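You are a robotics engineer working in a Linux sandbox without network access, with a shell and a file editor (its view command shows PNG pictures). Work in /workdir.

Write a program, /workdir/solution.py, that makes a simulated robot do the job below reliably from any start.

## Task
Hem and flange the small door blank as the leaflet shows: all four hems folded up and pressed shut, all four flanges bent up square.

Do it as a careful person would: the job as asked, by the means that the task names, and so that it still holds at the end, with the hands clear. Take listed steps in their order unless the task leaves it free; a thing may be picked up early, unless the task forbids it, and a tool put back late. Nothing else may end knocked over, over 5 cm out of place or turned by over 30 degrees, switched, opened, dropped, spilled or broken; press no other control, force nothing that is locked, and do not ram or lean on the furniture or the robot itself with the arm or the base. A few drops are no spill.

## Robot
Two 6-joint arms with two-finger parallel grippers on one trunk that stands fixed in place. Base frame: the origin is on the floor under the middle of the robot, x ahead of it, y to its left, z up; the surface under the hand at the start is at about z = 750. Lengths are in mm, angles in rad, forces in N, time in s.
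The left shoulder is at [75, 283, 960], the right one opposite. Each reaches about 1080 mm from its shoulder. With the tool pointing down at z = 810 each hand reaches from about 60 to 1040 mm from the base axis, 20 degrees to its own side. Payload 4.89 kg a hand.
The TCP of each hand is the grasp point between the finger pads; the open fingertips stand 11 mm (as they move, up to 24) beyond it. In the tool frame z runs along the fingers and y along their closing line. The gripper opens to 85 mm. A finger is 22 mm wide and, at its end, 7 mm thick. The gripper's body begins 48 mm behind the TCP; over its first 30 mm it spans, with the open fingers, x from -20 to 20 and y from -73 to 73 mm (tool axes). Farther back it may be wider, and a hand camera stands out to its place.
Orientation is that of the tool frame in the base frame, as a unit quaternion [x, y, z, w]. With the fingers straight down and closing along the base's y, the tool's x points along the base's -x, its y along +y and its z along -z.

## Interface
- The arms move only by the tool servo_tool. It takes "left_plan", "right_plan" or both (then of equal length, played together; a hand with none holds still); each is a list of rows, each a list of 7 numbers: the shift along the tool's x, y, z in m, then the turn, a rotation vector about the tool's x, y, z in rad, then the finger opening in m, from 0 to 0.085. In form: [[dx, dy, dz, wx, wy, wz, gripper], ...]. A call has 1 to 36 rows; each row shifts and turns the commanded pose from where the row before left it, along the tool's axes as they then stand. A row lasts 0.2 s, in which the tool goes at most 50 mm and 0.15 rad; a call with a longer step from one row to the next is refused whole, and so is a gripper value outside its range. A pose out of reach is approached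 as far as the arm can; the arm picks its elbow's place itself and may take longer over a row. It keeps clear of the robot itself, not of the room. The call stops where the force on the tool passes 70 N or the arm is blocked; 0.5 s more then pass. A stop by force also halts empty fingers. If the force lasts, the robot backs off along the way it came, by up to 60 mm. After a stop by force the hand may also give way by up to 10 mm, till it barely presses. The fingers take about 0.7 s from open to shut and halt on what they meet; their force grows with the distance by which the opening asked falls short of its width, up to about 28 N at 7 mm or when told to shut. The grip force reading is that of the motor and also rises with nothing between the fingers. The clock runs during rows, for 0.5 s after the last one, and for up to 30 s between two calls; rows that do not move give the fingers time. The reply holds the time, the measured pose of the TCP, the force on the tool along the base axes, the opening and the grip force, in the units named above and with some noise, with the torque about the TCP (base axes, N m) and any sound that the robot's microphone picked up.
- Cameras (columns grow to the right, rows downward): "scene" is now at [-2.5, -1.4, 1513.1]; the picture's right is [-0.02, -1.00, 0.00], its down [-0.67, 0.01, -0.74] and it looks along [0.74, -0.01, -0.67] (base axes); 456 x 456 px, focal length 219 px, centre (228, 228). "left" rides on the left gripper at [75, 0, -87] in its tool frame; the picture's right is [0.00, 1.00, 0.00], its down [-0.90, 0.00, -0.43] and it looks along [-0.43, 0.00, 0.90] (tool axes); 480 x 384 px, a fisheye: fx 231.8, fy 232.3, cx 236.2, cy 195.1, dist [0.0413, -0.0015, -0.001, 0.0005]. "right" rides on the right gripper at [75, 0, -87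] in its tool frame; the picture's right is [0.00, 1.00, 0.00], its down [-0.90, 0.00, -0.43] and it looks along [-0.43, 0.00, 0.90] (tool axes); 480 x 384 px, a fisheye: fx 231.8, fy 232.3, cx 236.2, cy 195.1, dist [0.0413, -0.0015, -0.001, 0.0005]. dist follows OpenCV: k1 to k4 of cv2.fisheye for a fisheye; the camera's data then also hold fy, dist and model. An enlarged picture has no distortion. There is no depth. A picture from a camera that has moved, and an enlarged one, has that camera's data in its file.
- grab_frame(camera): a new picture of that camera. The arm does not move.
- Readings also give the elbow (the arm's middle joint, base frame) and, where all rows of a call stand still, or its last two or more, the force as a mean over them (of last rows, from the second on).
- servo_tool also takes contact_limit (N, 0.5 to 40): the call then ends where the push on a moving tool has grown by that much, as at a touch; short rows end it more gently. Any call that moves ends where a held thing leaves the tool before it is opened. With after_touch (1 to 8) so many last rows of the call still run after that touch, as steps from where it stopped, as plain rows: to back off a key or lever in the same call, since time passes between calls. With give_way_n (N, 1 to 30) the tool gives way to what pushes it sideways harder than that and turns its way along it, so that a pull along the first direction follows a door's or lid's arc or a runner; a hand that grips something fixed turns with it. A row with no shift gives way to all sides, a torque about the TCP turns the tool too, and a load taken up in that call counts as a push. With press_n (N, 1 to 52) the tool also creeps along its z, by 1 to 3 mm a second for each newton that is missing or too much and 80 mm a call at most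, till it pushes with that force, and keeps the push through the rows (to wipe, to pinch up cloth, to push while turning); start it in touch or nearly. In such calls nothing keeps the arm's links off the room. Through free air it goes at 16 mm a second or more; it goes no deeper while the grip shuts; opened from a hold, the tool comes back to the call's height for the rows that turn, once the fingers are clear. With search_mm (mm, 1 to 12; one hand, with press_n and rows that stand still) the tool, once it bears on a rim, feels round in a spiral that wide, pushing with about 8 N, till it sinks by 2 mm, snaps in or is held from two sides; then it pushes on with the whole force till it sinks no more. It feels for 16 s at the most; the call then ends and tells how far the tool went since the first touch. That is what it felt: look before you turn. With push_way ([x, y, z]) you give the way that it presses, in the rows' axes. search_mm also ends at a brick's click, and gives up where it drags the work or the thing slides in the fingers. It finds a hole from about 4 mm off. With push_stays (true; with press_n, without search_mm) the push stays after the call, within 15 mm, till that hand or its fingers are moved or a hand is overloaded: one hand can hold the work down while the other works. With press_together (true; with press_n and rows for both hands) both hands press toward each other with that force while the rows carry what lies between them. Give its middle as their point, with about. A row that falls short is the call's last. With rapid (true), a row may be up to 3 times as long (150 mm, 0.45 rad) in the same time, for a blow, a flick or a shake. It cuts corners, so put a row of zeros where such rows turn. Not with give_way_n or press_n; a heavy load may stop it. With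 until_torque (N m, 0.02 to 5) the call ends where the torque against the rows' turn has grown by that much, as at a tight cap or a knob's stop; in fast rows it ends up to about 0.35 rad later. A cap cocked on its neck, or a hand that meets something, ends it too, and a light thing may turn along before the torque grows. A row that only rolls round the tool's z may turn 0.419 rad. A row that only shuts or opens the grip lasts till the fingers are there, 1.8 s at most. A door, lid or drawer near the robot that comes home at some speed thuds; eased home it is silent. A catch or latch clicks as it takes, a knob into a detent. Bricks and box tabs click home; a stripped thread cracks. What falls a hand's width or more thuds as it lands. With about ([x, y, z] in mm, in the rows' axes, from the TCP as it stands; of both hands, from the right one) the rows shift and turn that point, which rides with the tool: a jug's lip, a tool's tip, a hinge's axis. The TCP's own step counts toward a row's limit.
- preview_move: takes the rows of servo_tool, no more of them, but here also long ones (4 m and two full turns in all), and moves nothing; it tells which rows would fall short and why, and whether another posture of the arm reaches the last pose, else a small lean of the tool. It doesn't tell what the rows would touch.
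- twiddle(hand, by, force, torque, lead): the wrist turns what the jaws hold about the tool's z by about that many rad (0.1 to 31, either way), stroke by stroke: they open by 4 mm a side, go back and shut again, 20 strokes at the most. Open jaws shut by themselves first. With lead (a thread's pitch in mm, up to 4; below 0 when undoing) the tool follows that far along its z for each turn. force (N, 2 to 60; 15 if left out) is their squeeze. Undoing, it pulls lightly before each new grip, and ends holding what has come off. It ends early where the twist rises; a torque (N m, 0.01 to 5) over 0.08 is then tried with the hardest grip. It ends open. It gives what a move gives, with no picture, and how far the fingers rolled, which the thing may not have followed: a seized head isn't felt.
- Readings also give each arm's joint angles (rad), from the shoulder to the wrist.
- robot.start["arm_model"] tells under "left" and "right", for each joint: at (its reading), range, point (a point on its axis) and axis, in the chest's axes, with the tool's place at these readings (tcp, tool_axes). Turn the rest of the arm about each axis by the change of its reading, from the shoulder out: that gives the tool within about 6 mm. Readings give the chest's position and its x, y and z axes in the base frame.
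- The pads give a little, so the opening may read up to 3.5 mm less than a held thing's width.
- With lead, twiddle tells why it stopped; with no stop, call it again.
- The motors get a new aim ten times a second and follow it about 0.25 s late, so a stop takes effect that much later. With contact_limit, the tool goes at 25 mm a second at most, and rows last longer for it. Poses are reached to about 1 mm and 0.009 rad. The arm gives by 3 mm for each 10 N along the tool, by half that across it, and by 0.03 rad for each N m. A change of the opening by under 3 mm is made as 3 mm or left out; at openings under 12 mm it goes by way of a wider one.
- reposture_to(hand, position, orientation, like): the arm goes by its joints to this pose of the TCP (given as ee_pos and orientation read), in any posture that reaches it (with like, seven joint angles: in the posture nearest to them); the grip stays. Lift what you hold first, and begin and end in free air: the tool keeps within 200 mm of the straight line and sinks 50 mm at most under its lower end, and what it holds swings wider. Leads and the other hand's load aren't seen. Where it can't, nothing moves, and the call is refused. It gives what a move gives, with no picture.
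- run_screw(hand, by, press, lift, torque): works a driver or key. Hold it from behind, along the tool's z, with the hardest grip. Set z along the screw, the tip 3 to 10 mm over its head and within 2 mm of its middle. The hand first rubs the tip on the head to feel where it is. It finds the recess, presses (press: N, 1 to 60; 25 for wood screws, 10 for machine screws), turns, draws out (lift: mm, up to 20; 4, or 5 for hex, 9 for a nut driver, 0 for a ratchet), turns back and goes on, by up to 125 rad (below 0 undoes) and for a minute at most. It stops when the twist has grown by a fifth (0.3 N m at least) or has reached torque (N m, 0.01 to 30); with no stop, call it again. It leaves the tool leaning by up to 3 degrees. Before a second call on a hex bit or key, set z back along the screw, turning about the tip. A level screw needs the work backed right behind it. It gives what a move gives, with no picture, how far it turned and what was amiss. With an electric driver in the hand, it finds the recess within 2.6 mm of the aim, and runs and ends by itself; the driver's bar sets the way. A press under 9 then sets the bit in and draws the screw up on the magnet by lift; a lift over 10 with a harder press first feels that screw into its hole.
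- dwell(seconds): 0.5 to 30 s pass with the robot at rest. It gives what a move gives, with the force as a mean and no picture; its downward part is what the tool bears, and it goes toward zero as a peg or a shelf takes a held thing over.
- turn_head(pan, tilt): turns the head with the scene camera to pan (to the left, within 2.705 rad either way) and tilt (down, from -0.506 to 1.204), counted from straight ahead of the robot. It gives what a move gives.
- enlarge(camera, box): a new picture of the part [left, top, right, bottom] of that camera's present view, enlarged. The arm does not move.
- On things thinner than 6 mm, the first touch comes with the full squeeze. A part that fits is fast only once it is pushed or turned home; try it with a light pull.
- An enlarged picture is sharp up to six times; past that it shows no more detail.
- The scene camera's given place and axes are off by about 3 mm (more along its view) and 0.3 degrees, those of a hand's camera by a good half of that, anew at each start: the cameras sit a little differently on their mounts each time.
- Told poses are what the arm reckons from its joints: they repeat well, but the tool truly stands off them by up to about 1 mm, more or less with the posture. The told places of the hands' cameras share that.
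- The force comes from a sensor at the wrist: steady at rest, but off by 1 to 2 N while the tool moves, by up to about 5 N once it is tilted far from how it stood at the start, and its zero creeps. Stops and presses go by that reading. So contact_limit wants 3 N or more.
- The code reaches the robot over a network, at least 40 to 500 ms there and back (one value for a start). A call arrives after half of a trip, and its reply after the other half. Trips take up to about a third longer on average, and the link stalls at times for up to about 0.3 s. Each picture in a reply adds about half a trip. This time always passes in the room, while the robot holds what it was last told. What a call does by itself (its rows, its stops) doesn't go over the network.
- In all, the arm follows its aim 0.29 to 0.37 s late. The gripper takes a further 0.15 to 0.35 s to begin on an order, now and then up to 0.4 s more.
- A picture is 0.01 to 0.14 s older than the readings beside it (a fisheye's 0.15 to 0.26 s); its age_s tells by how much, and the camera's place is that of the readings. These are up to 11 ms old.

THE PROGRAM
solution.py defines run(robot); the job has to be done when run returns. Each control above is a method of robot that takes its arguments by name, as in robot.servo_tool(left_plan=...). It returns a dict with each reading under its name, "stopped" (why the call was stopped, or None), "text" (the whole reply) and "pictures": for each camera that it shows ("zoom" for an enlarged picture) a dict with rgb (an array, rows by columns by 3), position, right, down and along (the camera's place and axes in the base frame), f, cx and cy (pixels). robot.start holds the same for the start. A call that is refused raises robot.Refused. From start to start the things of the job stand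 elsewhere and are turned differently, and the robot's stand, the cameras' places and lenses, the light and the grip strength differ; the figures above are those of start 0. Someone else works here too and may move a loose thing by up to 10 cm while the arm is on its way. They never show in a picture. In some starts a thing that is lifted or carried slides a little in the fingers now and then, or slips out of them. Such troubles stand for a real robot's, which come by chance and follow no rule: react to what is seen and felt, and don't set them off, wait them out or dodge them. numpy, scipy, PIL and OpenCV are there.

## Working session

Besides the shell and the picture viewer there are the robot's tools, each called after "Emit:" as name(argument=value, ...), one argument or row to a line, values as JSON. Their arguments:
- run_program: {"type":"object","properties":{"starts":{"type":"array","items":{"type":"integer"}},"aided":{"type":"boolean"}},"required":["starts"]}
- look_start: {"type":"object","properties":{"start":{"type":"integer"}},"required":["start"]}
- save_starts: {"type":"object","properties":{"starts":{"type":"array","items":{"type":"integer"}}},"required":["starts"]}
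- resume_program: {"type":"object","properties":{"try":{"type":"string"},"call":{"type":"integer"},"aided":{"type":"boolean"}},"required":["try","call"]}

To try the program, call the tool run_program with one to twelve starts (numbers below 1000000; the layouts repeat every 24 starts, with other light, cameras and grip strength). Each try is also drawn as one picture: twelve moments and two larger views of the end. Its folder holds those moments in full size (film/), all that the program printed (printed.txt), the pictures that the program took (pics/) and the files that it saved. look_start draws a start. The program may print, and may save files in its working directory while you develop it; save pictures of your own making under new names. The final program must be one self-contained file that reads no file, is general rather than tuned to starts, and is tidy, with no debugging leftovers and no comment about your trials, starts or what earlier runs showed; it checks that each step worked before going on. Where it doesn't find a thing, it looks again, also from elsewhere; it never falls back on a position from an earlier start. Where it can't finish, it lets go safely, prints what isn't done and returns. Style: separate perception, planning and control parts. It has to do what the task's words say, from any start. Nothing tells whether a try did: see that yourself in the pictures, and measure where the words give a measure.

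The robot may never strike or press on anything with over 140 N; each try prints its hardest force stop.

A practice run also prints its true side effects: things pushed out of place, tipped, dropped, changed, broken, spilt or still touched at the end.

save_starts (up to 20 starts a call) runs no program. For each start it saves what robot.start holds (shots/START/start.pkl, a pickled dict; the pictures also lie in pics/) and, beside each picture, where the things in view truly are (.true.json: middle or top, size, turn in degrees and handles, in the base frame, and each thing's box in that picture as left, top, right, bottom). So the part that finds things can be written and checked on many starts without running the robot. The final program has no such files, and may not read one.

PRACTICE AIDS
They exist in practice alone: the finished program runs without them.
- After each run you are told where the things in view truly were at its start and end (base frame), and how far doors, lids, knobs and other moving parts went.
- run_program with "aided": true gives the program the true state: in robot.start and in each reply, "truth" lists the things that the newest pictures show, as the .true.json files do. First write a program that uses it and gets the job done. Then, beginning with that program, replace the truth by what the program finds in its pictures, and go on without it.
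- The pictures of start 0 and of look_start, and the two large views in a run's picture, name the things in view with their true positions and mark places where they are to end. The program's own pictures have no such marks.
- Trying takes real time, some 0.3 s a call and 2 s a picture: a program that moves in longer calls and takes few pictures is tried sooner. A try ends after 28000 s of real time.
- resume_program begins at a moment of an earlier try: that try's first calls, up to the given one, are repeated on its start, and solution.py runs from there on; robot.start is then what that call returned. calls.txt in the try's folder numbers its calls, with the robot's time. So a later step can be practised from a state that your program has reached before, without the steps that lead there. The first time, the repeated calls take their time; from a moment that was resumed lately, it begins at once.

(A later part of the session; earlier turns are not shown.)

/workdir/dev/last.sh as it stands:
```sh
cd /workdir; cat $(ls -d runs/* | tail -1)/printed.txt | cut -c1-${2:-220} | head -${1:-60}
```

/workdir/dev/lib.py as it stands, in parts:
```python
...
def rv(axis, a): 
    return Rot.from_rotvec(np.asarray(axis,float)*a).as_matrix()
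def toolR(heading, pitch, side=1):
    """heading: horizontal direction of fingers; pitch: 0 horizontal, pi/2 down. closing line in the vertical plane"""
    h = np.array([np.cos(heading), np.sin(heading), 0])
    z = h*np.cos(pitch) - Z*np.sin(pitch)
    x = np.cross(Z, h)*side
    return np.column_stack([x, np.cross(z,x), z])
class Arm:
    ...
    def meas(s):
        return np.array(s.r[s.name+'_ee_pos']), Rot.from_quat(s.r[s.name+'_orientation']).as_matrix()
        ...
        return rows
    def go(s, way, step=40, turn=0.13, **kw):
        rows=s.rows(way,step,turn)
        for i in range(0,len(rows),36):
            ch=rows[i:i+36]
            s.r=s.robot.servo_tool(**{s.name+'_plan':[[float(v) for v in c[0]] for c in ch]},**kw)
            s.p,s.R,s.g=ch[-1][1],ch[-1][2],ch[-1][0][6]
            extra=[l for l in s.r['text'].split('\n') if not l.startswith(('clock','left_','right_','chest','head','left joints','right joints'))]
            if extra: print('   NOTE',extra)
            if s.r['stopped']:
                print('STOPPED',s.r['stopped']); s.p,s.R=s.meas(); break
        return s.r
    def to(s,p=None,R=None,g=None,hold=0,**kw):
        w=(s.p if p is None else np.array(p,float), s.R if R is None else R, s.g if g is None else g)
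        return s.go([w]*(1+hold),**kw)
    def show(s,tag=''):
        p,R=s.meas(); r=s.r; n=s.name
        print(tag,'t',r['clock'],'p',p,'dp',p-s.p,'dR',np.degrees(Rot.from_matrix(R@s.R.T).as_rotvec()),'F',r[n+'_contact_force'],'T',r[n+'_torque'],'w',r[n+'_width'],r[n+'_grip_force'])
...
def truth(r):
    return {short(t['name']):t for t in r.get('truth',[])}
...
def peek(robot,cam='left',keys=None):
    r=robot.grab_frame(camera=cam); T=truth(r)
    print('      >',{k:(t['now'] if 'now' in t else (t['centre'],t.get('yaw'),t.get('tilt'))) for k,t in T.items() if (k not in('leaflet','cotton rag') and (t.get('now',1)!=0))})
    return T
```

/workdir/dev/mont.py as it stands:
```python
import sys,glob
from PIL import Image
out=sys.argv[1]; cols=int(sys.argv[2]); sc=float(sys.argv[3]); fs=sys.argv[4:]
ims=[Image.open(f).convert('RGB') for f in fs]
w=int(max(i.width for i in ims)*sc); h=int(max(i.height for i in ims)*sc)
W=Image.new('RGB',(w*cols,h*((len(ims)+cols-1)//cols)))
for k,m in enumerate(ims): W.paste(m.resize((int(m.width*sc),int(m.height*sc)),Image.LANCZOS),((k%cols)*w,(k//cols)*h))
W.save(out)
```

```bash
cd /workdir/dev; cat > kin.py <<'EOF'
import pickle, numpy as np
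from lib import *
S=pickle.load(open('/workdir/shots/0/start.pkl','rb'))
class Kin:
    def __init__(s,S,name):
        m=S['arm_model'][name]; k=[0,1,3,4,5,6]
        s.q0=np.array(m['at'])[k]; s.rng=np.array(m['range'])[k]
        s.pt=np.array(m['point'])[k]+[0,0,960]; s.ax=np.array(m['axis'])[k]; s.ax/=np.linalg.norm(s.ax,axis=1)[:,None]
        s.tcp=np.array(m['tcp'])+[0,0,960]; s.R0=Rot.from_matrix(np.array(m['tool_axes']).T).as_matrix()
    def fk(s,q):
        R=np.eye(3); t=np.zeros(3); P=[];A=[]
        for i in range(6):
            P.append(R@s.pt[i]+t); A.append(R@s.ax[i])
            Q=rv(s.ax[i],q[i]-s.q0[i]); t=t+R@(s.pt[i]-Q@s.pt[i]); R=R@Q
        return R@s.tcp+t,R@s.R0,np.array(P),np.array(A)
    def ik(s,p,R,q):
        q=q.copy()
        for it in range(60):
            p1,R1,P,A=s.fk(q)
            e=np.r_[(p-p1)/300,Rot.from_matrix(R@R1.T).as_rotvec()]
            if np.linalg.norm(e)<1e-4: break
            J=np.vstack([np.cross(A,p1-P).T/300,A.T])
            d=np.linalg.solve(J.T@J+1e-4*np.eye(6),J.T@e); d*=min(1,0.3/np.abs(d).max())
            q+=d; q[2]=max(q[2],0.03)
        return q,np.linalg.norm(e)*300,P
def walk(K,poses,q):
    out=[]
    for p,R in poses:
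        q,e,P=K.ik(p,R,q); out.append(np.r_[q,e,P[3][2],P[4][2]])
    return np.array(out)
def fold_turn(c,H,r_h,p0,pturn,pend,turn,shift,side,r=29):
    poses=[]
    def pose(c,H,a):
        R=toolR(H,np.radians(a),side); h=np.array([np.cos(H),np.sin(H),0]); return c-h*r_h-R[:,2]*r,R
    for a in np.linspace(90,p0,5): poses.append(pose(c,H,a))
    p,R=pose(c,H,p0); poses.append((p-R[:,2]*40,R))
    for a in np.linspace(p0,90,5): poses.append(pose(c,H,a))
    for s in np.linspace(0,1,10): poses.append(pose(c+shift*s,H+turn*s,90+(pturn-90)*min(1,2*s)))
    poses.append(pose(c+shift,H+turn,pend))
    poses.append(pose(c+shift,H+turn,90))
    return poses
if __name__=='__main__':
    K=Kin(S,'left'); pi=np.pi
    for cx,cy in [(630,-20),(630,180),(800,-20),(800,180),(720,60)]:
        c=np.array([cx,cy,826.]); print(c)
        f=np.array([-25,0,0]); 
        for name,args in dict(
            op1=(c,-pi/2,96,35,108,130,-pi/2,f,-1),
            op2=(c+f,0,96,35,108,130,pi/2,np.array([10,30,0]),1),
            op3=(c+[-15,30,0],0,110,35,108,130,pi,np.array([-17,-30,0]),1),
            op3b=(c+[-15,30,0],0,110,35,108,130,-pi,np.array([-17,-30,0]),-1),
            op5=(c+[-15,0,0],0,68,35,90,90,-pi,np.array([0,0,0]),-1),
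            op7=(c+[-5,0,0],0,82,35,90,90,-pi,np.array([-20,0,0]),-1),
            ).items():
            poses=fold_turn(*args); q=K.q0.copy(); q[5]={1:-1.3,-1:1.8}[args[-1]] if args[1]==0 else 0.2
            o=walk(K,poses,q)
            print('  ',name,'elbow',o[:,2].min().round(2),o[:,2].max().round(2),'j5',o[:,3].max().round(2),'j6',o[:,4].min().round(2),o[:,4].max().round(2),'j7',o[:,5].min().round(2),o[:,5].max().round(2),'err',o[:,6].max().round(1),'at',o[:,2].argmin(),'wz',o[:,7].min().round())
EOF
python kin.py
```

```text
[630. -20. 826.]
   op1 elbow 1.18 1.93 j5 3.05 j6 0.61 1.91 j7 -1.14 0.34 err 0.0 at 22 wz 975.0
   op2 elbow 1.29 2.15 j5 3.58 j6 0.92 2.25 j7 -1.02 0.56 err 0.0 at 22 wz 912.0
   op3 elbow 1.15 2.23 j5 3.66 j6 1.31 2.22 j7 -1.05 2.02 err 0.0 at 22 wz 910.0
   op3b elbow 1.15 2.23 j5 3.66 j6 1.56 2.22 j7 -1.15 2.16 err 0.0 at 22 wz 910.0
   op5 elbow 1.24 2.1 j5 3.57 j6 1.57 2.21 j7 -1.13 2.16 err 0.0 at 20 wz 910.0
   op7 elbow 1.23 2.1 j5 3.57 j6 1.57 2.21 j7 -1.13 2.16 err 0.0 at 20 wz 910.0
[630. 180. 826.]
   op1 elbow 1.54 2.04 j5 3.32 j6 0.7 1.81 j7 -1.41 0.02 err 0.0 at 22 wz 970.0
   op2 elbow 1.71 2.6 j5 4.12 j6 0.87 1.93 j7 -1.35 0.29 err 0.0 at 22 wz 902.0
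   op3 elbow 1.52 2.67 j5 4.21 j6 1.28 1.85 j7 -1.41 1.74 err 0.0 at 22 wz 901.0
   op3b elbow 1.52 2.67 j5 4.21 j6 1.57 1.88 j7 -1.41 1.77 err 0.0 at 22 wz 901.0
   op5 elbow 1.6 2.53 j5 4.05 j6 1.57 1.89 j7 -1.4 1.81 err 0.0 at 20 wz 901.0
   op7 elbow 1.58 2.54 j5 4.06 j6 1.57 1.89 j7 -1.41 1.82 err 0.0 at 20 wz 901.0
[800. -20. 826.]
   op1 elbow 0.03 1.36 j5 2.81 j6 0.61 1.85 j7 -1.23 0.27 err 10.8 at 22 wz 973.0
   op2 elbow 0.55 1.86 j5 3.48 j6 0.9 2.08 j7 -1.19 0.46 err 0.0 at 22 wz 905.0
   op3 elbow 0.03 1.93 j5 3.54 j6 1.3 2.05 j7 -1.22 1.94 err 212.5 at 22 wz 905.0
   op3b elbow 0.03 1.93 j5 3.54 j6 1.57 2.05 j7 -1.24 2.01 err 121.5 at 22 wz 905.0
   op5 elbow 0.29 1.77 j5 3.44 j6 1.57 2.05 j7 -1.21 2.02 err 0.0 at 20 wz 905.0
   op7 elbow 0.22 1.78 j5 3.44 j6 1.57 2.06 j7 -1.21 2.02 err 0.0 at 20 wz 905.0
[800. 180. 826.]
   op1 elbow 0.83 1.53 j5 3.05 j6 0.67 1.8 j7 -1.45 0.01 err 0.0 at 22 wz 970.0
   op2 elbow 1.13 2.24 j5 3.82 j6 0.87 1.79 j7 -1.42 0.23 err 0.0 at 22 wz 900.0
   op3 elbow 0.79 2.29 j5 3.86 j6 1.27 1.74 j7 -1.46 1.71 err 0.0 at 22 wz 900.0
   op3b elbow 0.79 2.29 j5 3.86 j6 1.57 1.88 j7 -1.45 1.7 err 0.0 at 22 wz 900.0
   op5 elbow 0.93 2.14 j5 3.76 j6 1.57 1.77 j7 -1.44 1.74 err 0.0 at 20 wz 900.0
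   op7 elbow 0.91 2.15 j5 3.76 j6 1.57 1.77 j7 -1.44 1.74 err 0.0 at 20 wz 900.0
[720.  60. 826.]
   op1 elbow 1.0 1.66 j5 3.05 j6 0.62 1.84 j7 -1.28 0.19 err 0.0 at 22 wz 972.0
   op2 elbow 1.2 2.19 j5 3.72 j6 0.89 2.06 j7 -1.22 0.41 err 0.0 at 22 wz 905.0
   op3 elbow 0.97 2.26 j5 3.79 j6 1.3 2.02 j7 -1.26 1.88 err 0.0 at 22 wz 904.0
   op3b elbow 0.97 2.26 j5 3.79 j6 1.57 2.01 j7 -1.28 1.95 err 0.0 at 22 wz 904.0
   op5 elbow 1.08 2.12 j5 3.68 j6 1.57 2.02 j7 -1.27 1.97 err 0.0 at 20 wz 904.0
   op7 elbow 1.06 2.12 j5 3.68 j6 1.57 2.02 j7 -1.27 1.97 err 0.0 at 20 wz 904.0
```

```bash
cd /workdir/dev; cat > e5.py <<'EOF'
TIP=24.8; ZS=825.6
rad=np.radians
def U(a): return np.array([np.cos(a),np.sin(a),0])
def wrap(a): return (a+np.pi)%(2*np.pi)-np.pi
NAMES=['hinge','left','lock','right']
HALF=[82,68,82,68]
class Blank: pass
def look(robot,A,B,tag=''):
    R=toolR(0,rad(90),1)@rv(Z,0)
    R=np.array([[-1,0,0],[0,1,0],[0,0,-1.]]); R=rv([0,1,0],rad(-10))@R
    cam=B.c+np.array([-90,0,270]); p=cam-R@np.array([75,0,-87])
    A.to(A.p*[1,1,0]+[0,0,max(A.p[2],930)])
    A.to(p,R,0.085,hold=1)
    r=robot.grab_frame(camera=A.name); T=truth(r)
    robot.enlarge(camera=A.name,box=[106,25,366,285])
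    pts=[];loc=[]
    for k,n in enumerate(NAMES):
        if n+' flange' in T: pts.append(T[n+' flange']['pivot'][:2]); loc.append(U(k*np.pi/2)[:2]*HALF[k])
        if n+' hem' in T and abs(T[n+' flange']['now'])<3: pts.append(T[n+' hem']['pivot'][:2]); loc.append(U(k*np.pi/2)[:2]*(HALF[k]+28))
    pts=np.array(pts)@[1,1j]; loc=np.array(loc)@[1,1j]
    rot=np.sum((pts-pts.mean())*np.conj(loc-loc.mean())); rot/=abs(rot); c=pts.mean()-rot*loc.mean()
    B.c=np.array([c.real,c.imag,ZS]); B.yaw=np.angle(rot)
    print(tag,'LOOK',B.c,round(np.degrees(B.yaw),1),{k:t['now'] for k,t in T.items() if t.get('now',0)!=0})
def pose(piv,H,a,side,r,up=0):
    R=toolR(H,rad(a),side); return piv-R[:,2]*r+Z*up,R
def raise_(robot,A,B,k,hem,side):
    H=B.yaw+k*np.pi/2+np.pi; piv=B.c-U(H)*(HALF[k]+(28 if hem else 0))
    th=35; r0=27 if hem else 28; r1=29.5 if hem else 33; g=0.026 if hem else 0.044
    A.to(piv-U(H)*50+Z*110,toolR(H,rad(70),side),g)
    A.go([(*pose(piv,H,th,side,r0+40),g),]); A.go([(*pose(piv,H,th,side,r0),g)]*2,step=12); A.show('pre')
    A.to(g=0,hold=1); A.show('shut'); 
    if not hem: peek(robot,A.name)
    piv=piv+U(H)*0
    A.go([(*pose(piv,H,a,side,r0+(r1-r0)*min(1,(a-th)/30)),0) for a in list(np.arange(th+2.5,90.1,2.5))+[90]]); A.show('up')
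    if not hem: peek(robot,A.name)
    A.to(g=0.010,hold=1); A.show('open')
    r=30 if hem else 31
    A.to(*pose(piv,H,90,side,r),hold=1); A.to(g=0,hold=1); A.show('reseat')
    if not hem: peek(robot,A.name)
    return H,r
def turn(robot,A,B,k,hem,side,H,r,ang,c1):
    d=HALF[k]+(28 if hem else 0); way=[]
    n=max(6,int(abs(ang)/0.07))
    for s in np.linspace(0,1,n+1)[1:]:
        c=B.c+(c1-B.c)*s; Hs=H+ang*s; a=90+(18*min(1,3*s) if hem else 0)
        way.append((*pose(c-U(Hs)*d,Hs,a,side,r),0))
    H+=ang; piv=c1-U(H)*d
    if hem: way+=[(*pose(piv,H,a,side,r),0) for a in np.arange(110,130.1,2.5)]
    A.go(way+way[-1:]); A.show('turned')
    B.c=c1; B.yaw+=ang
    A.to(g=0.008,hold=1); A.to(A.p-A.R[:,2]*35,step=10)
    return H,piv
def press(robot,A,H,piv,side):
    h=U(H); R=toolR(H,np.pi/2,side)
    A.to(piv+h*8+Z*(TIP+22),R,0)
    A.go([(piv+h*s+Z*(TIP+z),R,0) for s,z in [(8,12),(10,8),(12,4),(13,1),(13,-3),(13,-9),(13,-9),(13,-9)]],step=1.5); A.show('pressed')
    A.to(piv+h*13+Z*(TIP+30),step=10)
def slide(robot,A,B,c1):
    if np.linalg.norm(c1-B.c)<4: return
    A.to(B.c+Z*(TIP+45),g=0); A.to(B.c+Z*(TIP+3),step=10); A.to(B.c+Z*(TIP-3),step=2)
    A.to(c1+Z*(TIP-3),step=5,hold=1); A.show('slid'); A.to(c1+Z*(TIP+45),step=10); B.c=c1
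def run(robot):
    T=truth(robot.start)
    B=Blank(); B.c=np.array(T['small door blank']['centre']); B.c[2]=ZS
    L=Arm(robot,'left'); Rr=Arm(robot,'right')
    Rr.to([380,-450,1150]); A=L
    look(robot,A,B)
    C=B.c.copy(); f=U(B.yaw); l=np.cross(Z,f); pi=np.pi
    plan=[(1,1,-1,-pi/2,-25,0),(3,1,1,pi/2,0,34),(2,1,-1,-pi,-38,0),(0,1,1,pi/2,-15,48),
          (3,0,-1,-pi,-15,0),(1,0,1,pi/2,0,0),(0,0,-1,-pi,0,0),(2,0,1,0,0,0)]
    for i,(k,hem,side,ang,df,dl) in enumerate(plan):
        print('=== op',i,NAMES[k],hem)
        H,r=raise_(robot,A,B,k,hem,side)
        H,piv=turn(robot,A,B,k,hem,side,H,r,ang,C+f*df+l*dl)
        if hem:
            if i==0: look(robot,A,B,'mid')
            press(robot,A,H,piv,side)
            kn=plan[i+1][0]
            slide(robot,A,B,C+f*(HALF[kn]-83))
        look(robot,A,B)
    A.to([400,400,1150])
EOF
cat lib.py e5.py > ../solution.py
```

```text
(no output)
```

Emit:
run_program(
  starts=[3],
  aided=true,
)

```text
start 3: the program ran to its end; ended at 398 s after 176 calls; force stops 1, the hardest at 81 N; side effects: none; picture: runs/009_start3/film.png
truly, at the start (base frame, mm): right side hem of the small door blank middle [671.0, -5.0, 826.0], turned to -0.0 degrees (shut 0.0, open 90.0); right side flange of the small door blank middle [670.0, 17.0, 826.0], turned to -0.0 degrees (shut 0.0, open 90.0); lock end hem of the small door blank middle [550.0, 94.0, 826.0], turned to -0.0 degrees (shut 0.0, open 90.0); lock end flange of the small door blank middle [571.0, 95.0, 826.0], turned to -0.0 degrees (shut 0.0, open 90.0); small door blank middle [667.0, 98.0, 826.0], turned -88.0 degrees; left side hem of the small door blank middle [663.0, 201.0, 826.0], turned to -0.0 degrees (shut 0.0,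 open 90.0); left side flange of the small door blank middle [664.0, 180.0, 826.0], turned to -0.0 degrees (shut 0.0, open 90.0); channel offcut middle [667.0, 98.0, 787.0], turned -88.0 degrees; cotton rag middle [724.0, 363.0, 765.0], its own corners [[723.0, 423.0, 751.0], [821.0, 371.0, 755.0], [752.0, 303.0, 761.0], [607.0, 409.0, 751.0]], 36% lying open; hinge end flange of the small door blank middle [763.0, 102.0, 826.0], turned to -0.0 degrees (shut 0.0, open 90.0); hinge end hem of the small door blank middle [784.0, 103.0, 826.0], turned to -0.0 degrees (shut 0.0, open 90.0); leaflet middle [841.0, -294.0, 883.0], turned -108.0 degrees
truly, at the end (base frame, mm): cotton rag middle [724.0, 363.0, 765.0], its own corners [[723.0, 423.0, 751.0], [821.0, 371.0, 755.0], [752.0, 303.0, 761.0], [607.0, 409.0, 751.0]], 36% lying open; hinge end hem of the small door blank middle [593.0, 84.0, 832.0], turned to 71.2 degrees (shut 0.0, open 90.0); right side hem of the small door blank middle [716.0, 158.0, 827.0], turned to 172.4 degrees (shut 0.0, open 90.0); right side flange of the small door blank middle [715.0, 151.0, 826.0], turned to 0.0 degrees (shut 0.0, open 90.0); hinge end flange of the small door blank middle [610.0, 82.0, 826.0], turned to -0.6 degrees (shut 0.0, open 90.0); channel offcut middle [674.0, 99.0, 787.0], turned -89.0 degrees; small door blank middle [705.0, 70.0, 826.0], turned 83.0 degrees
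truly, parts that move: right side hem of the small door blank turns from 0 (shut) to 90 (open) degrees: -0 at the start, -0 to 172.4 on the way, 172.4 at the end; right side flange of the small door blank turns from 0 (shut) to 90 (open) degrees: -0 at the start, -0 to 0.1 on the way, 0 at the end; lock end hem of the small door blank turns from 0 (shut) to 90 (open) degrees: -0 at the start, -0 to 152.1 on the way, 152.1 at the end; lock end flange of the small door blank turns from 0 (shut) to 90 (open) degrees: -0 at the start, -0 to 0.2 on the way, 0.1 at the end; left side hem of the small door blank turns from 0 (shut) to 90 (open) degrees: -0 at the start, -0 to 142.5 on the way, 142.5 at the end; left side flange of the small door blank turns from 0 (shut) to 90 (open) degrees: -0 at the start, -0.2 to -0 on the way, 0 at the end; hinge end flange of the small door blank turns from 0 (shut) to 90 (open) degrees: -0 at the start, -0.6 to 0.1 on the way, -0.6 at the end; hinge end hem of the small door blank turns from 0 (shut) to 90 (open) degrees: -0 at the start, -0 to 94.1 on the way, 71.2 at the end
der); short by 13.0 mm and 0.122 rad)', 'stops so far: 1, the hardest at 81 N']
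   NOTE ['stops so far: 1, the hardest at 81 N']
pre t 368.5 p [788.8  66.5 910.3] dp [-20.07  10.09  68.64] dR [-11.81 -38.27 -16.31] F [0.4, -0.7, 0.1] T [0.12, 0.06, -0.01] w 44.0 0.2
   NOTE ['stops so far: 1, the hardest at 81 N']
shut t 370.6 p [788.8  66.4 910.5] dp [-20.07   9.99  68.84] dR [-11.81 -38.27 -16.31] F [0.6, -0.5, 0.3] T [0.08, 0.08, 0.01] w 0.0 19.4
      > {'lock hem': 152.1, 'lock flange': 0.1, 'small door blank': ([705.0, 70.0, 826.0], 83.0, 0), 'right hem': 172.4, 'left hem': 142.5, 'channel offcut': ([674.0, 99.0, 787.0], -89.0, 0), 'hinge flange': -0.6, 'hinge hem': 71.2}
   NOTE ['stops so far: 1, the hardest at 81 N']
up t 376.9 p [763.6  78.3 909. ] dp [-22.51  19.03  50.4 ] dR [-11.62 -38.25 -16.19] F [-0.3, 2.8, 0.0] T [-0.29, 0.0, -0.24] w 0.0 19.6
      > {'lock flange': 0.1, 'lock hem': 152.1, 'small door blank': ([705.0, 70.0, 826.0], 83.0, 0), 'right hem': 172.4, 'channel offcut': ([674.0, 99.0, 787.0], -89.0, 0), 'left hem': 142.5, 'hinge flange': -0.6, 'hinge hem': 71.2}
   NOTE ['stops so far: 1, the hardest at 81 N']
open t 379.4 p [763.6  78.3 909. ] dp [-22.51  19.03  50.4 ] dR [-11.53 -38.18 -16.19] F [0.0, 2.7, -0.5] T [-0.3, -0.02, -0.24] w 10.0 0.0
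   NOTE ['stops so far: 1, the hardest at 81 N']
   NOTE ['stops so far: 1, the hardest at 81 N']
reseat t 382.8 p [764.6  76.9 908. ] dp [-21.51  17.63  51.4 ] dR [-11.53 -38.18 -16.19] F [-0.4, 2.5, -0.4] T [-0.29, -0.05, -0.2] w 0.0 20.5
      > {'lock flange': 0.1, 'lock hem': 152.1, 'small door blank': ([705.0, 70.0, 826.0], 83.0, 0), 'right hem': 172.4, 'channel offcut': ([674.0, 99.0, 787.0], -89.0, 0), 'left hem': 142.5, 'hinge flange': -0.6, 'hinge hem': 71.2}
   NOTE ['stops so far: 1, the hardest at 81 N']
turned t 386.0 p [745.8 111.4 881.4] dp [-2.56 23.38 24.8 ] dR [-11.53 -38.18 -16.19] F [-0.2, 2.4, -0.6] T [-0.25, -0.05, -0.2] w 0.0 21.2
   NOTE ['stops so far: 1, the hardest at 81 N']
   NOTE ['stops so far: 1, the hardest at 81 N']
   NOTE ['stops so far: 1, the hardest at 81 N']
   NOTE ['stops so far: 1, the hardest at 81 N']
 LOOK [704.75  69.5  825.6 ] 172.8 {'hinge hem': 71.2, 'hinge flange': -0.6, 'right hem': 172.4, 'left hem': 142.5, 'lock flange': 0.1, 'lock hem': 152.1}
   NOTE ["left hand out of reach, approached as far as the arm can: row 7 (row 7: the arm would meet the robot's body; short by 32.0 mm and 0.0 rad)", 'stops so far: 1, the hardest at 81 N']
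```

```bash
/workdir/dev/last.sh 200 260 | sed -e "s/'channel offcut': ([^)]*)//; s/small door //; s/[',]//g"
```

```text
 LOOK [667.    98.25 825.6 ] 2.4 {}
=== op 0 left 1
pre t 14.3 p [662.1 215.8 841. ] dp [ 0.05 -0.46 -0.09] dR [0.07 0.15 0.11] F [0.1 2.0 0.2] T [-0.09 0.05 -0.06] w 25.6 0.0
shut t 16.4 p [662.2 215.4 842.5] dp [ 0.15 -0.86  1.41] dR [-0.28 -0.12  0.11] F [-0.7 0.6 3.7] T [-0.2 -0.04 -0.02] w 1.6 19.3
up t 22.0 p [663.3 193.9 855.6] dp [ 0.32 -0.27  0.5 ] dR [-0.34 -0.12  0.12] F [-0.1 -0.2 -0.3] T [-0.04 -0.12 0.01] w 1.2 19.3
open t 23.9 p [663.3 193.8 855.6] dp [ 0.32 -0.37  0.5 ] dR [ 0.23 -0.11  0.12] F [-0.1 -0.1 -0.4] T [0.01 0.0 -0.01] w 10.0 0.2
reseat t 27.2 p [663.3 193.8 855.6] dp [ 0.32 -0.37  0.  ] dR [ 0.   -0.11  0.12] F [-0.2 0.3 -0.2] T [-0.13 0.0 -0.01] w 1.2 19.0
turned t 34.6 p [718.1 100.4 849.3] dp [-0.57 -0.02  0.72] dR [-0.17  0.31 -0.05] F [-0.4 2.1 0.1] T [-0.27 -0.09 -0.23] w 1.2 19.6
mid LOOK [639.75  97.   825.6 ] -87.6 {left hem: 127.9}
pressed t 54.4 p [724.4 100.  850.4] dp [-0.55 -0.68  9.  ] dR [-0.16 -0.17  0.19] F [-3.5 0.8 16.9] T [0.15 0.16 0.01] w 0.0 16.1
slid t 63.3 p [651.   96.4 850.7] dp [-1.01 -1.22  3.3 ] dR [-0.24  0.08  0.19] F [-1.7 -0.4 4.2] T [0.08 0.08 0.03] w 0.0 16.2
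 LOOK [664.88  97.12 825.6 ] -87.4 {left hem: 142.5}
=== op 1 right 1
pre t 78.8 p [546.6  91.5 842.2] dp [-0.28 -0.3   1.11] dR [-0.02  0.24  0.25] F [-1.7 2.6 1.1] T [-0.23 0.0 -0.35] w 26.4 0.2
shut t 80.6 p [547.1  91.4 842.9] dp [ 0.22 -0.4   1.81] dR [-0.01 -0.12  0.25] F [-0.8 3.2 3.4] T [-0.21 -0.19 -0.4] w 1.6 18.6
up t 86.3 p [568.7  92.1 857.6] dp [-0.27 -0.7   2.5 ] dR [ 0.16  0.   -0.15] F [-0.2 -0.3 -0.2] T [0.11 -0.07 0.0] w 1.6 19.1
open t 88.1 p [568.7  92.1 857.6] dp [-0.27 -0.7   2.5 ] dR [ 0.08 -0.08 -0.15] F [0.2 -0.6 -0.3] T [0.08 0.03 -0.02] w 10.0 0.1
reseat t 91.2 p [568.7  92.1 857.6] dp [-0.27 -0.7   2.  ] dR [ 0.09 -0.24 -0.15] F [0.2 -0.1 -0.3] T [0.01 -0.01 -0.01] w 1.2 18.8
turned t 98.7 p [669.1  55.5 851.1] dp [ 0.07 -0.08  2.52] dR [0.34 0.01 0.1 ] F [0.2 1.4 0.3] T [0.02 0.0 -0.01] w 1.6 19.4
pressed t 111.0 p [668.9  49.1 850.7] dp [-0.41 -0.2   9.3 ] dR [ 0.   -0.11  0.17] F [-3.1 1.0 12.4] T [0.11 0.04 0.03] w 0.0 15.9
slid t 120.7 p [665.3  98.3 850.7] dp [-0.7   0.09  3.3 ] dR [ 0.12 -0.11  0.05] F [0.6 1.5 2.4] T [-0.04 0.12 -0.02] w 0.0 16.0
 LOOK [664.75 117.38 825.6 ] 4.7 {right hem: 139.9 right flange: 0.1 left hem: 142.5}
=== op 2 lock 1
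pre t 134.6 p [532.4 106.2 844.6] dp [-0.67 -0.39  3.51] dR [-0.22  0.05 -0.05] F [-2.0 2.5 0.5] T [-0.23 -0.11 -0.35] w 26.0 0.0
shut t 136.5 p [532.4 106.2 844.6] dp [-0.67 -0.39  3.51] dR [-0.11 -0.06 -0.08] F [-2.1 2.5 0.9] T [-0.19 -0.16 -0.36] w 1.6 19.6
up t 142.1 p [554.2 107.7 858.9] dp [-0.92 -0.69  3.8 ] dR [ 0.09 -0.24  0.01] F [0.0 -0.2 -0.7] T [0.09 -0.09 -0.02] w 1.6 19.0
open t 144.0 p [554.3 107.6 858.9] dp [-0.82 -0.79  3.8 ] dR [ 0.15  0.33 -0.06] F [-0.4 -0.1 -0.5] T [0.0 -0.03 -0.03] w 10.0 0.0
reseat t 147.2 p [554.3 107.6 858.9] dp [-0.82 -0.79  3.3 ] dR [ 0.16  0.17 -0.06] F [-0.4 -0.2 -0.7] T [0.03 -0.11 -0.01] w 1.6 19.1
turned t 160.0 p [718.8 103.7 853.5] dp [-0.65 -0.37  4.92] dR [ 0.04  0.54 -0.35] F [-1.4 2.0 1.8] T [-0.28 -0.05 -0.22] w 2.0 18.9
pressed t 172.3 p [725.5 103.8 850.7] dp [-0.21 -0.78  9.3 ] dR [0.16 0.01 0.26] F [-2.7 0.8 11.8] T [0.05 0.03 0.01] w 0.0 16.2
slid t 182.3 p [665.2  97.7 852.4] dp [-0.8  -0.51  5.  ] dR [0.07 0.25 0.26] F [-0.4 0.0 -0.1] T [-0.01 -0.04 -0.01] w 0.0 21.1
 LOOK [639.   98.  825.6] -175.8 {lock hem: 137.9 lock flange: 0.1 left hem: 142.5 right hem: 139.9}
=== op 3 hinge 1
pre t 197.8 p [507.   87.6 846.8] dp [-0.23 -0.78  5.71] dR [ 0.15  0.13 -0.07] F [-1.6 3.0 0.1] T [-0.24 -0.1 -0.41] w 26.4 0.0
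shut t 199.8 p [507.   87.7 846.7] dp [-0.23 -0.68  5.61] dR [ 0.15 -0.01 -0.08] F [-1.4 3.2 0.0] T [-0.29 -0.18 -0.42] w 2.4 19.7
up t 205.4 p [528.8  89.4 861.4] dp [-0.49 -0.59  6.3 ] dR [ 0.07  0.25 -0.2 ] F [-0.6 0.0 -0.6] T [-0.06 -0.08 -0.01] w 2.4 19.8
open t 207.0 p [528.9  89.4 861.5] dp [-0.39 -0.59  6.4 ] dR [ 0.07  0.25 -0.2 ] F [-0.5 -0.1 -0.3] T [0.01 -0.07 -0.01] w 10.0 0.0
reseat t 210.3 p [528.9  89.4 861.4] dp [-0.39 -0.59  5.8 ] dR [ 0.08  0.08 -0.2 ] F [-0.2 -0.2 -0.4] T [0.02 -0.05 -0.02] w 1.6 19.4
   NOTE [stopped in row 8 (left hand): the held thing left the tool; the commanded pose is now the measured one]
STOPPED stopped in row 8 (left hand): the held thing left the tool; the commanded pose is now the measured one
turned t 212.7 p [558.8  56.5 860.4] dp [0. 0. 0.] dR [0. 0. 0.] F [1.0 0.0 0.2] T [0.02 0.13 -0.04] w 0.0 20.9
pressed t 225.1 p [657.   48.6 850.6] dp [-0.06 -0.24  9.2 ] dR [-0.11 -0.12 -0.05] F [-4.1 2.3 19.0] T [0.1 0.17 0.02] w 0.0 16.1
slid t 235.4 p [652.7  98.4 850.7] dp [0.69 0.78 3.3 ] dR [ 0.   -0.11 -0.05] F [-0.4 2.9 6.0] T [-0.03 0.09 -0.01] w 0.0 16.3
 LOOK [645.62  63.   825.6 ] -154.6 {right hem: 139.9 lock hem: 137.9 lock flange: 0.1 left hem: 142.5 hinge flange: -0.3 hinge hem: 71.5}
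=== op 4 right 0
pre t 248.9 p [607.  145.6 843.3] dp [0.42 0.47 1.64] dR [ 0.32  0.13 -0.06] F [-0.3 6.1 5.6] T [-0.13 0.08 -0.2] w 48.4 0.2
shut t 251.6 p [606.7 144.7 845.9] dp [ 0.12 -0.43  4.24] dR [-0.51 -0.38 -0.15] F [0.8 2.6 12.1] T [-0.33 -0.02 -0.24] w 0.0 21.2
      > {right hem: 171.3  blank: ([650.0 55.0 826.0] 116.0 0) lock flange: 0.1 hinge flange: -0.3 lock hem: 137.9 hinge hem: 71.5 left hem: 142.5}
up t 258.0 p [616.6 125.1 859.8] dp [0.17 0.69 1.2 ] dR [-0.14  0.09 -0.02] F [-0.3 -0.1 -0.1] T [0.03 -0.04 -0.02] w 0.0 21.4
      > {right hem: 172.4 blank: ([650.0 56.0 826.0] 116.0 0)  lock flange: 0.1 hinge flange: -0.3 lock hem: 137.9 hinge hem: 71.5 left hem: 142.5}
open t 260.5 p [616.7 125.1 859.8] dp [0.27 0.69 1.2 ] dR [-0.14  0.09 -0.02] F [-0.3 0.1 -0.2] T [0.0 -0.03 -0.02] w 10.0 0.1
reseat t 263.8 p [616.6 125.  856.8] dp [0.17 0.59 0.2 ] dR [-0.14  0.09 -0.02] F [0.0 0.0 -0.3] T [0.01 0.01 0.0] w 0.0 20.4
      > {right hem: 172.4  blank: ([650.0 56.0 826.0] 116.0 0) lock flange: 0.1 hinge flange: -0.3 lock hem: 137.9 hinge hem: 71.5 left hem: 142.5}
turned t 275.4 p [681.6  36.1 857.2] dp [ 0.39 -0.11  0.6 ] dR [ 0.14 -0.09  0.12] F [0.4 0.6 0.1] T [-0.08 0.06 -0.01] w 0.0 21.3
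 LOOK [649.88  56.   825.6 ] -154.1 {right hem: 172.4 lock hem: 137.9 lock flange: 0.1 hinge flange: -0.3 left hem: 142.5 hinge hem: 71.5}
=== op 5 left 0
   NOTE [left hand out of reach approached as far as the arm can: row 2 (row 2: joint 3 at its end (1 is at the shoulder); short by 13.0 mm and 0.122 rad)]
pre t 292.7 p [694.  -33.3 886.2] dp [ 4.38 -7.51 44.54] dR [-26.13 -12.93   0.35] F [-0.7 -0.2 1.2] T [-0.04 -0.14 -0.05] w 44.0 0.0
shut t 294.9 p [693.9 -33.4 886.4] dp [ 4.28 -7.61 44.74] dR [-26.13 -12.93   0.35] F [-0.5 -0.3 1.2] T [-0.03 -0.12 -0.03] w 0.0 21.1
      > {left hem: 142.5 blank: ([650.0 56.0 826.0] 116.0 0) lock flange: 0.1 hinge flange: -0.3 lock hem: 137.9  hinge hem: 71.5 right hem: 172.4}
up t 301.3 p [681.6  -8.5 891.7] dp [ 2.   -3.34 33.1 ] dR [-26.17 -12.8    0.22] F [0.3 1.5 -0.6] T [-0.2 0.04 -0.09] w 0.0 21.2
      > {left hem: 142.5 blank: ([650.0 56.0 826.0] 116.0 0) lock flange: 0.1  hinge flange: -0.3 lock hem: 137.9 hinge hem: 71.5 right hem: 172.4}
open t 303.6 p [681.6  -8.6 891.6] dp [ 2.   -3.44 33.  ] dR [-26.17 -12.8    0.22] F [0.4 1.4 -0.6] T [-0.19 0.05 -0.1] w 10.0 0.1
reseat t 307.1 p [682.5  -9.8 889.5] dp [ 2.9  -4.64 32.9 ] dR [-26.17 -12.8    0.22] F [0.0 2.0 -0.5] T [-0.26 0.02 -0.07] w 0.0 20.6
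      > {left hem: 142.5 blank: ([650.0 56.0 826.0] 116.0 0) lock flange: 0.1  hinge flange: -0.3 lock hem: 137.9 hinge hem: 71.5 right hem: 172.4}
turned t 313.3 p [737.4 110.  852.6] dp [  9.24 -17.97  -4.  ] dR [-26.87 -13.67  -0.2 ] F [1.5 -5.9 20.9] T [-0.34 -0.11 -0.14] w 0.0 16.1
 LOOK [659.75  73.25 825.6 ] -140.8 {right hem: 172.4 lock hem: 152.0 lock flange: 0.1 hinge flange: -0.3 hinge hem: 71.5 left hem: 142.5}
=== op 6 hinge 0
pre t 333.4 p [587.2 -10.7 849.5] dp [  8.78 -17.63   7.84] dR [-26.18 -12.51   0.09] F [-2.2 2.7 0.7] T [-0.3 -0.09 -0.44] w 44.4 0.3
shut t 335.5 p [587.3 -10.3 849.4] dp [  8.88 -17.23   7.74] dR [-26.   -12.6    0.37] F [-2.1 2.7 0.9] T [-0.25 -0.04 -0.42] w 1.2 18.6
      > {hinge hem: 52.8 hinge flange: -0.3 blank: ([632.0 112.0 830.0] 154.0 6)  left hem: 142.5 right hem: 172.4 lock flange: 0.1 lock hem: 152.0}
up t 341.8 p [600.9  10.5 862.4] dp [  4.7  -10.93   3.8 ] dR [-26.12 -12.6    0.68] F [-0.1 2.3 -0.6] T [-0.33 -0.15 -0.02] w 1.2 18.6
      > {hinge hem: 94.0 hinge flange: -0.2 blank: ([674.0 91.0 831.0] 129.0 3)  left hem: 142.5 right hem: 172.4 lock flange: 0.1 lock hem: 152.1}
open t 344.0 p [600.9  10.4 862.4] dp [  4.7  -11.03   3.8 ] dR [-26.12 -12.6    0.68] F [0.4 1.8 -0.9] T [-0.25 0.04 -0.09] w 10.0 0.0
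reseat t 347.3 p [601.7   9.3 860.5] dp [  5.5  -12.13   3.9 ] dR [-26.17 -12.71   0.52] F [-0.1 1.3 -0.5] T [-0.17 -0.02 -0.07] w 1.2 18.6
      > {hinge hem: 94.1 hinge flange: -0.2 blank: ([673.0 91.0 826.0] 129.0 0)  left hem: 142.5 right hem: 172.4 lock flange: 0.1 lock hem: 152.1}
   NOTE [stops so far: 1 the hardest at 81 N stopped in row 15 (left hand): the force on the tool passed its limit at 81 N (the readings are from after the stop); the commanded pose is now the measured one]
STOPPED stopped in row 15 (left hand): the force on the tool passed its limit at 81 N (the readings are from after the stop); the commanded pose is now the measured one
turned t 351.8 p [585.3  68.7 850.3] dp [0. 0. 0.] dR [0. 0. 0.] F [0.6 3.5 2.8] T [-0.27 -0.12 0.0] w 1.2 18.9
   NOTE [stops so far: 1 the hardest at 81 N]
   NOTE [stops so far: 1 the hardest at 81 N]
   NOTE [stops so far: 1 the hardest at 81 N]
   NOTE [stops so far: 1 the hardest at 81 N]
 LOOK [704.75  69.5  825.6 ] 172.8 {hinge hem: 71.2 hinge flange: -0.6 right hem: 172.4 left hem: 142.5 lock flange: 0.1 lock hem: 152.1}
=== op 7 lock 0
   NOTE [left hand out of reach approached as far as the arm can: row 10 (row 10: joint 3 at its end (1 is at the shoulder); short by 9.0 mm and 0.07 rad) stops so far: 1 the hardest at 81 N]
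   NOTE [left hand out of reach approached as far as the arm can: row 1 (row 1: joint 3 at its end (1 is at the shoulder); short by 13.0 mm and 0.122 rad) stops so far: 1 the hardest at 81 N]
   NOTE [stops so far: 1 the hardest at 81 N]
pre t 368.5 p [788.8  66.5 910.3] dp [-20.07  10.09  68.64] dR [-11.81 -38.27 -16.31] F [0.4 -0.7 0.1] T [0.12 0.06 -0.01] w 44.0 0.2
   NOTE [stops so far: 1 the hardest at 81 N]
shut t 370.6 p [788.8  66.4 910.5] dp [-20.07   9.99  68.84] dR [-11.81 -38.27 -16.31] F [0.6 -0.5 0.3] T [0.08 0.08 0.01] w 0.0 19.4
      > {lock hem: 152.1 lock flange: 0.1 blank: ([705.0 70.0 826.0] 83.0 0) right hem: 172.4 left hem: 142.5  hinge flange: -0.6 hinge hem: 71.2}
   NOTE [stops so far: 1 the hardest at 81 N]
up t 376.9 p [763.6  78.3 909. ] dp [-22.51  19.03  50.4 ] dR [-11.62 -38.25 -16.19] F [-0.3 2.8 0.0] T [-0.29 0.0 -0.24] w 0.0 19.6
      > {lock flange: 0.1 lock hem: 152.1 blank: ([705.0 70.0 826.0] 83.0 0) right hem: 172.4  left hem: 142.5 hinge flange: -0.6 hinge hem: 71.2}
   NOTE [stops so far: 1 the hardest at 81 N]
open t 379.4 p [763.6  78.3 909. ] dp [-22.51  19.03  50.4 ] dR [-11.53 -38.18 -16.19] F [0.0 2.7 -0.5] T [-0.3 -0.02 -0.24] w 10.0 0.0
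   NOTE [stops so far: 1 the hardest at 81 N]
   NOTE [stops so far: 1 the hardest at 81 N]
reseat t 382.8 p [764.6  76.9 908. ] dp [-21.51  17.63  51.4 ] dR [-11.53 -38.18 -16.19] F [-0.4 2.5 -0.4] T [-0.29 -0.05 -0.2] w 0.0 20.5
      > {lock flange: 0.1 lock hem: 152.1 blank: ([705.0 70.0 826.0] 83.0 0) right hem: 172.4  left hem: 142.5 hinge flange: -0.6 hinge hem: 71.2}
   NOTE [stops so far: 1 the hardest at 81 N]
turned t 386.0 p [745.8 111.4 881.4] dp [-2.56 23.38 24.8 ] dR [-11.53 -38.18 -16.19] F [-0.2 2.4 -0.6] T [-0.25 -0.05 -0.2] w 0.0 21.2
   NOTE [stops so far: 1 the hardest at 81 N]
   NOTE [stops so far: 1 the hardest at 81 N]
   NOTE [stops so far: 1 the hardest at 81 N]
   NOTE [stops so far: 1 the hardest at 81 N]
 LOOK [704.75  69.5  825.6 ] 172.8 {hinge hem: 71.2 hinge flange: -0.6 right hem: 172.4 left hem: 142.5 lock flange: 0.1 lock hem: 152.1}
   NOTE ["left hand out of reach approached as far as the arm can: row 7 (row 7: the arm would meet the robots body; short by 32.0 mm and 0.0 rad)" stops so far: 1 the hardest at 81 N]
```

```bash
cd /workdir/dev; sed -n 14,26p ../runs/009_start3/calls.txt | tr '\n' ';'; python - <<'EOF'
s=open('lib.py').read()
s=s.replace("""    def go(s, way, step=40, turn=0.13, **kw):
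""","""    def go(s, way, step=40, turn=0.13, sync=True, **kw):
        if sync and np.linalg.norm(s.r[s.name+'_contact_force'])<4.5: s.p,s.R=s.meas()
""")
s=s.replace("'right joints'))]","'right joints','stops so far'))]")
s=s.replace("if s.r['stopped']:","if s.r['stopped'] or 'out of reach' in s.r['text']:")
open('lib.py','w').write(s)
EOF
cat > e6.py <<'EOF'
def run(robot):
    L=Arm(robot,'left')
    T=peek(robot)
    c=np.array(T['small door blank']['centre']); piv=np.array(T['left hem']['pivot']); c[2]=piv[2]=825.6
    print(c,piv)
    h=(c-piv)/np.linalg.norm(c-piv); hd=np.arctan2(h[1],h[0]); side=-1
    R0=toolR(hd-np.pi/2,np.pi/2,1)
    print(R0)
    TIP=24.8
    Rr=Arm(robot,'right')
    L.to(piv+h*9+Z*(TIP+20),R0,0.0,hold=2); L.show('over')
    L.to(piv+h*9+Z*(TIP+13),R0,0.0,hold=2); L.show('over')
    robot.enlarge(camera='left',box=[180,170,300,290])
    L.go([(piv+h*s+Z*(TIP+z),R0,0) for s,z in [(9,6),(10,2),(10,-3),(10,-9),(10,-9),(10,-9)]],step=1.5); L.show('pressed'); peek(robot)
    L.to(piv+h*10+Z*(TIP+20),step=5,hold=2); L.show('up'); peek(robot)
    L.to(piv+h*10+Z*(TIP+120),hold=2); 
    robot.enlarge(camera='left',box=[180,170,300,290])
EOF
cat lib.py e6.py > ../solution.py
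```

```text
14 34.6 s servo_tool;15 36.7 s servo_tool;16 38.6 s servo_tool;17 40.0 s servo_tool;18 43.9 s servo_tool;19 44.2 s grab_frame;20 44.8 s enlarge;21 48.4 s servo_tool;22 54.4 s servo_tool;23 56.2 s servo_tool;24 57.9 s servo_tool;25 59.9 s servo_tool;26 61.5 s servo_tool;
```

Emit:
resume_program(
  try="009_start3",
  call=20,
  aided=true,
)

```text
start 3: the program ran to its end; ended at 61 s after 10 calls; force stops 0; side effects: none; picture: runs/010_start3/film.png
truly, at the start (base frame, mm): right side hem of the small door blank middle [671.0, -5.0, 826.0], turned to -0.0 degrees (shut 0.0, open 90.0); right side flange of the small door blank middle [670.0, 17.0, 826.0], turned to -0.0 degrees (shut 0.0, open 90.0); lock end hem of the small door blank middle [550.0, 94.0, 826.0], turned to -0.0 degrees (shut 0.0, open 90.0); lock end flange of the small door blank middle [571.0, 95.0, 826.0], turned to -0.0 degrees (shut 0.0, open 90.0); small door blank middle [667.0, 98.0, 826.0], turned -88.0 degrees; left side hem of the small door blank middle [663.0, 201.0, 826.0], turned to -0.0 degrees (shut 0.0, open 90.0); left side flange of the small door blank middle [664.0, 180.0, 826.0], turned to -0.0 degrees (shut 0.0, open 90.0); channel offcut middle [667.0, 98.0, 787.0], turned -88.0 degrees; cotton rag middle [724.0, 363.0, 765.0], its own corners [[723.0, 423.0, 751.0], [821.0, 371.0, 755.0], [752.0, 303.0, 761.0], [607.0, 409.0, 751.0]], 36% lying open; hinge end flange of the small door blank middle [763.0, 102.0, 826.0], turned to -0.0 degrees (shut 0.0, open 90.0); hinge end hem of the small door blank middle [784.0, 103.0, 826.0], turned to -0.0 degrees (shut 0.0, open 90.0); leaflet middle [841.0, -294.0, 883.0],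 turned -108.0 degrees
truly, at the end (base frame, mm): left side hem of the small door blank middle [733.0, 101.0, 826.0], turned to 174.0 degrees (shut 0.0, open 90.0); left side flange of the small door blank middle [726.0, 101.0, 826.0], turned to -0.1 degrees (shut 0.0, open 90.0); small door blank middle [645.0, 98.0, 826.0], turned -178.0 degrees; channel offcut middle [667.0, 98.0, 787.0], turned -88.0 degrees; lock end flange of the small door blank middle [641.0, 193.0, 826.0], turned to -0.0 degrees (shut 0.0, open 90.0); hinge end flange of the small door blank middle [649.0, 2.0, 826.0], turned to -0.0 degrees (shut 0.0, open 90.0); lock end hem of the small door blank middle [640.0, 215.0, 826.0], turned to -0.0 degrees (shut 0.0, open 90.0); hinge end hem of the small door blank middle [650.0, -20.0, 826.0], turned to -0.0 degrees (shut 0.0, open 90.0); right side flange of the small door blank middle [563.0, 94.0, 826.0], turned to -0.0 degrees (shut 0.0, open 90.0); right side hem of the small door blank middle [541.0, 93.0, 826.0], turned to -0.0 degrees (shut 0.0, open 90.0); cotton rag middle [724.0, 363.0, 765.0], its own corners [[723.0, 423.0, 751.0], [821.0, 371.0, 755.0], [752.0, 303.0, 761.0], [607.0, 409.0, 751.0]], 36% lying open; left side hem of the fourth blank middle [1040.0, 95.0, 754.0], turned to -0.0 degrees (shut 0.0, open 90.0); left side hem of the seventh blank middle [1051.0, 28.0, 758.0], turned to -0.0 degrees (shut 0.0, open 90.0); left side flange of the fourth blank middle [1065.0, 79.0, 754.0], turned to -0.0 degrees (shut 0.0, open 90.0); left side flange of the seventh blank middle [1078.0, 17.0, 758.0], turned to -0.0 degrees (shut 0.0, open 90.0); leaflet middle [841.0, -294.0, 883.0], turned -108.0 degrees
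truly, parts that move: right side hem of the small door blank turns from 0 (shut) to 90 (open) degrees: -0 at the start, -0 to -0 on the way, -0 at the end; right side flange of the small door blank turns from 0 (shut) to 90 (open) degrees: -0 at the start, -0 to -0 on the way, -0 at the end; lock end hem of the small door blank turns from 0 (shut) to 90 (open) degrees: -0 at the start, -0 to -0 on the way, -0 at the end; lock end flange of the small door blank turns from 0 (shut) to 90 (open) degrees: -0 at the start, -0 to -0 on the way, -0 at the end; left side hem of the small door blank turns from 0 (shut) to 90 (open) degrees: -0 at the start, -0 to 174 on the way, 174 at the end; left side flange of the small door blank turns from 0 (shut) to 90 (open) degrees: -0 at the start, -0.2 to -0 on the way, -0.1 at the end; hinge end flange of the small door blank turns from 0 (shut) to 90 (open) degrees: -0 at the start, -0 to -0 on the way, -0 at the end; hinge end hem of the small door blank turns from 0 (shut) to 90 (open) degrees: -0 at the start, -0 to -0 on the way, -0 at the end
      > {'small door blank': ([640.0, 97.0, 826.0], -178.0, 0), 'left hem': 127.9, 'channel offcut': ([667.0, 98.0, 787.0], -88.0, 0)}
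[640.   97.  825.6] [736.  101.  825.6]
[[-1.   -0.04 -0.  ]
 [-0.04  1.    0.  ]
 [ 0.    0.   -1.  ]]
over t 47.9 p [726.9 100.7 870.5] dp [-0.11  0.07  0.1 ] dR [-0.34 -0.01  0.13] F [0.2, 0.0, 0.2] T [-0.01, 0.04, 0.0] w 0.0 20.6
over t 49.5 p [727.  100.3 863.5] dp [-0.01 -0.33  0.1 ] dR [ 0.23 -0.11  0.13] F [-0.4, -0.8, 0.0] T [0.11, -0.04, 0.0] w 0.0 20.7
pressed t 54.8 p [725.8 100.3 851.8] dp [-0.21 -0.28 10.4 ] dR [ 0.24 -0.34  0.13] F [-4.7, 1.2, 21.6] T [0.13, 0.08, 0.0] w 0.0 16.2
      > {'left flange': -0.1, 'left hem': 174.0, 'channel offcut': ([667.0, 98.0, 787.0], -88.0, 0), 'small door blank': ([645.0, 98.0, 826.0], -178.0, 0)}
up t 57.9 p [725.9 100.3 870.1] dp [-0.11 -0.28 -0.3 ] dR [ 0.23 -0.11  0.13] F [0.2, -0.2, -0.3] T [0.03, 0.04, -0.02] w 0.0 21.1
      > {'left hem': 174.0, 'left flange': -0.1, 'channel offcut': ([667.0, 98.0, 787.0], -88.0, 0), 'small door blank': ([645.0, 98.0, 826.0], -178.0, 0)}
```

```bash
cd /workdir; d=$(ls -d runs/* | tail -1); ls $d/pics | grep png | tr '\n' ' '; python dev/mont.py pics/m.png 3 1 $(ls $d/pics/*.png | tail -6)
```

```text
027_zoom.png 028_left.png 032_zoom.png 035_left.png 037_left.png 040_zoom.png 
```

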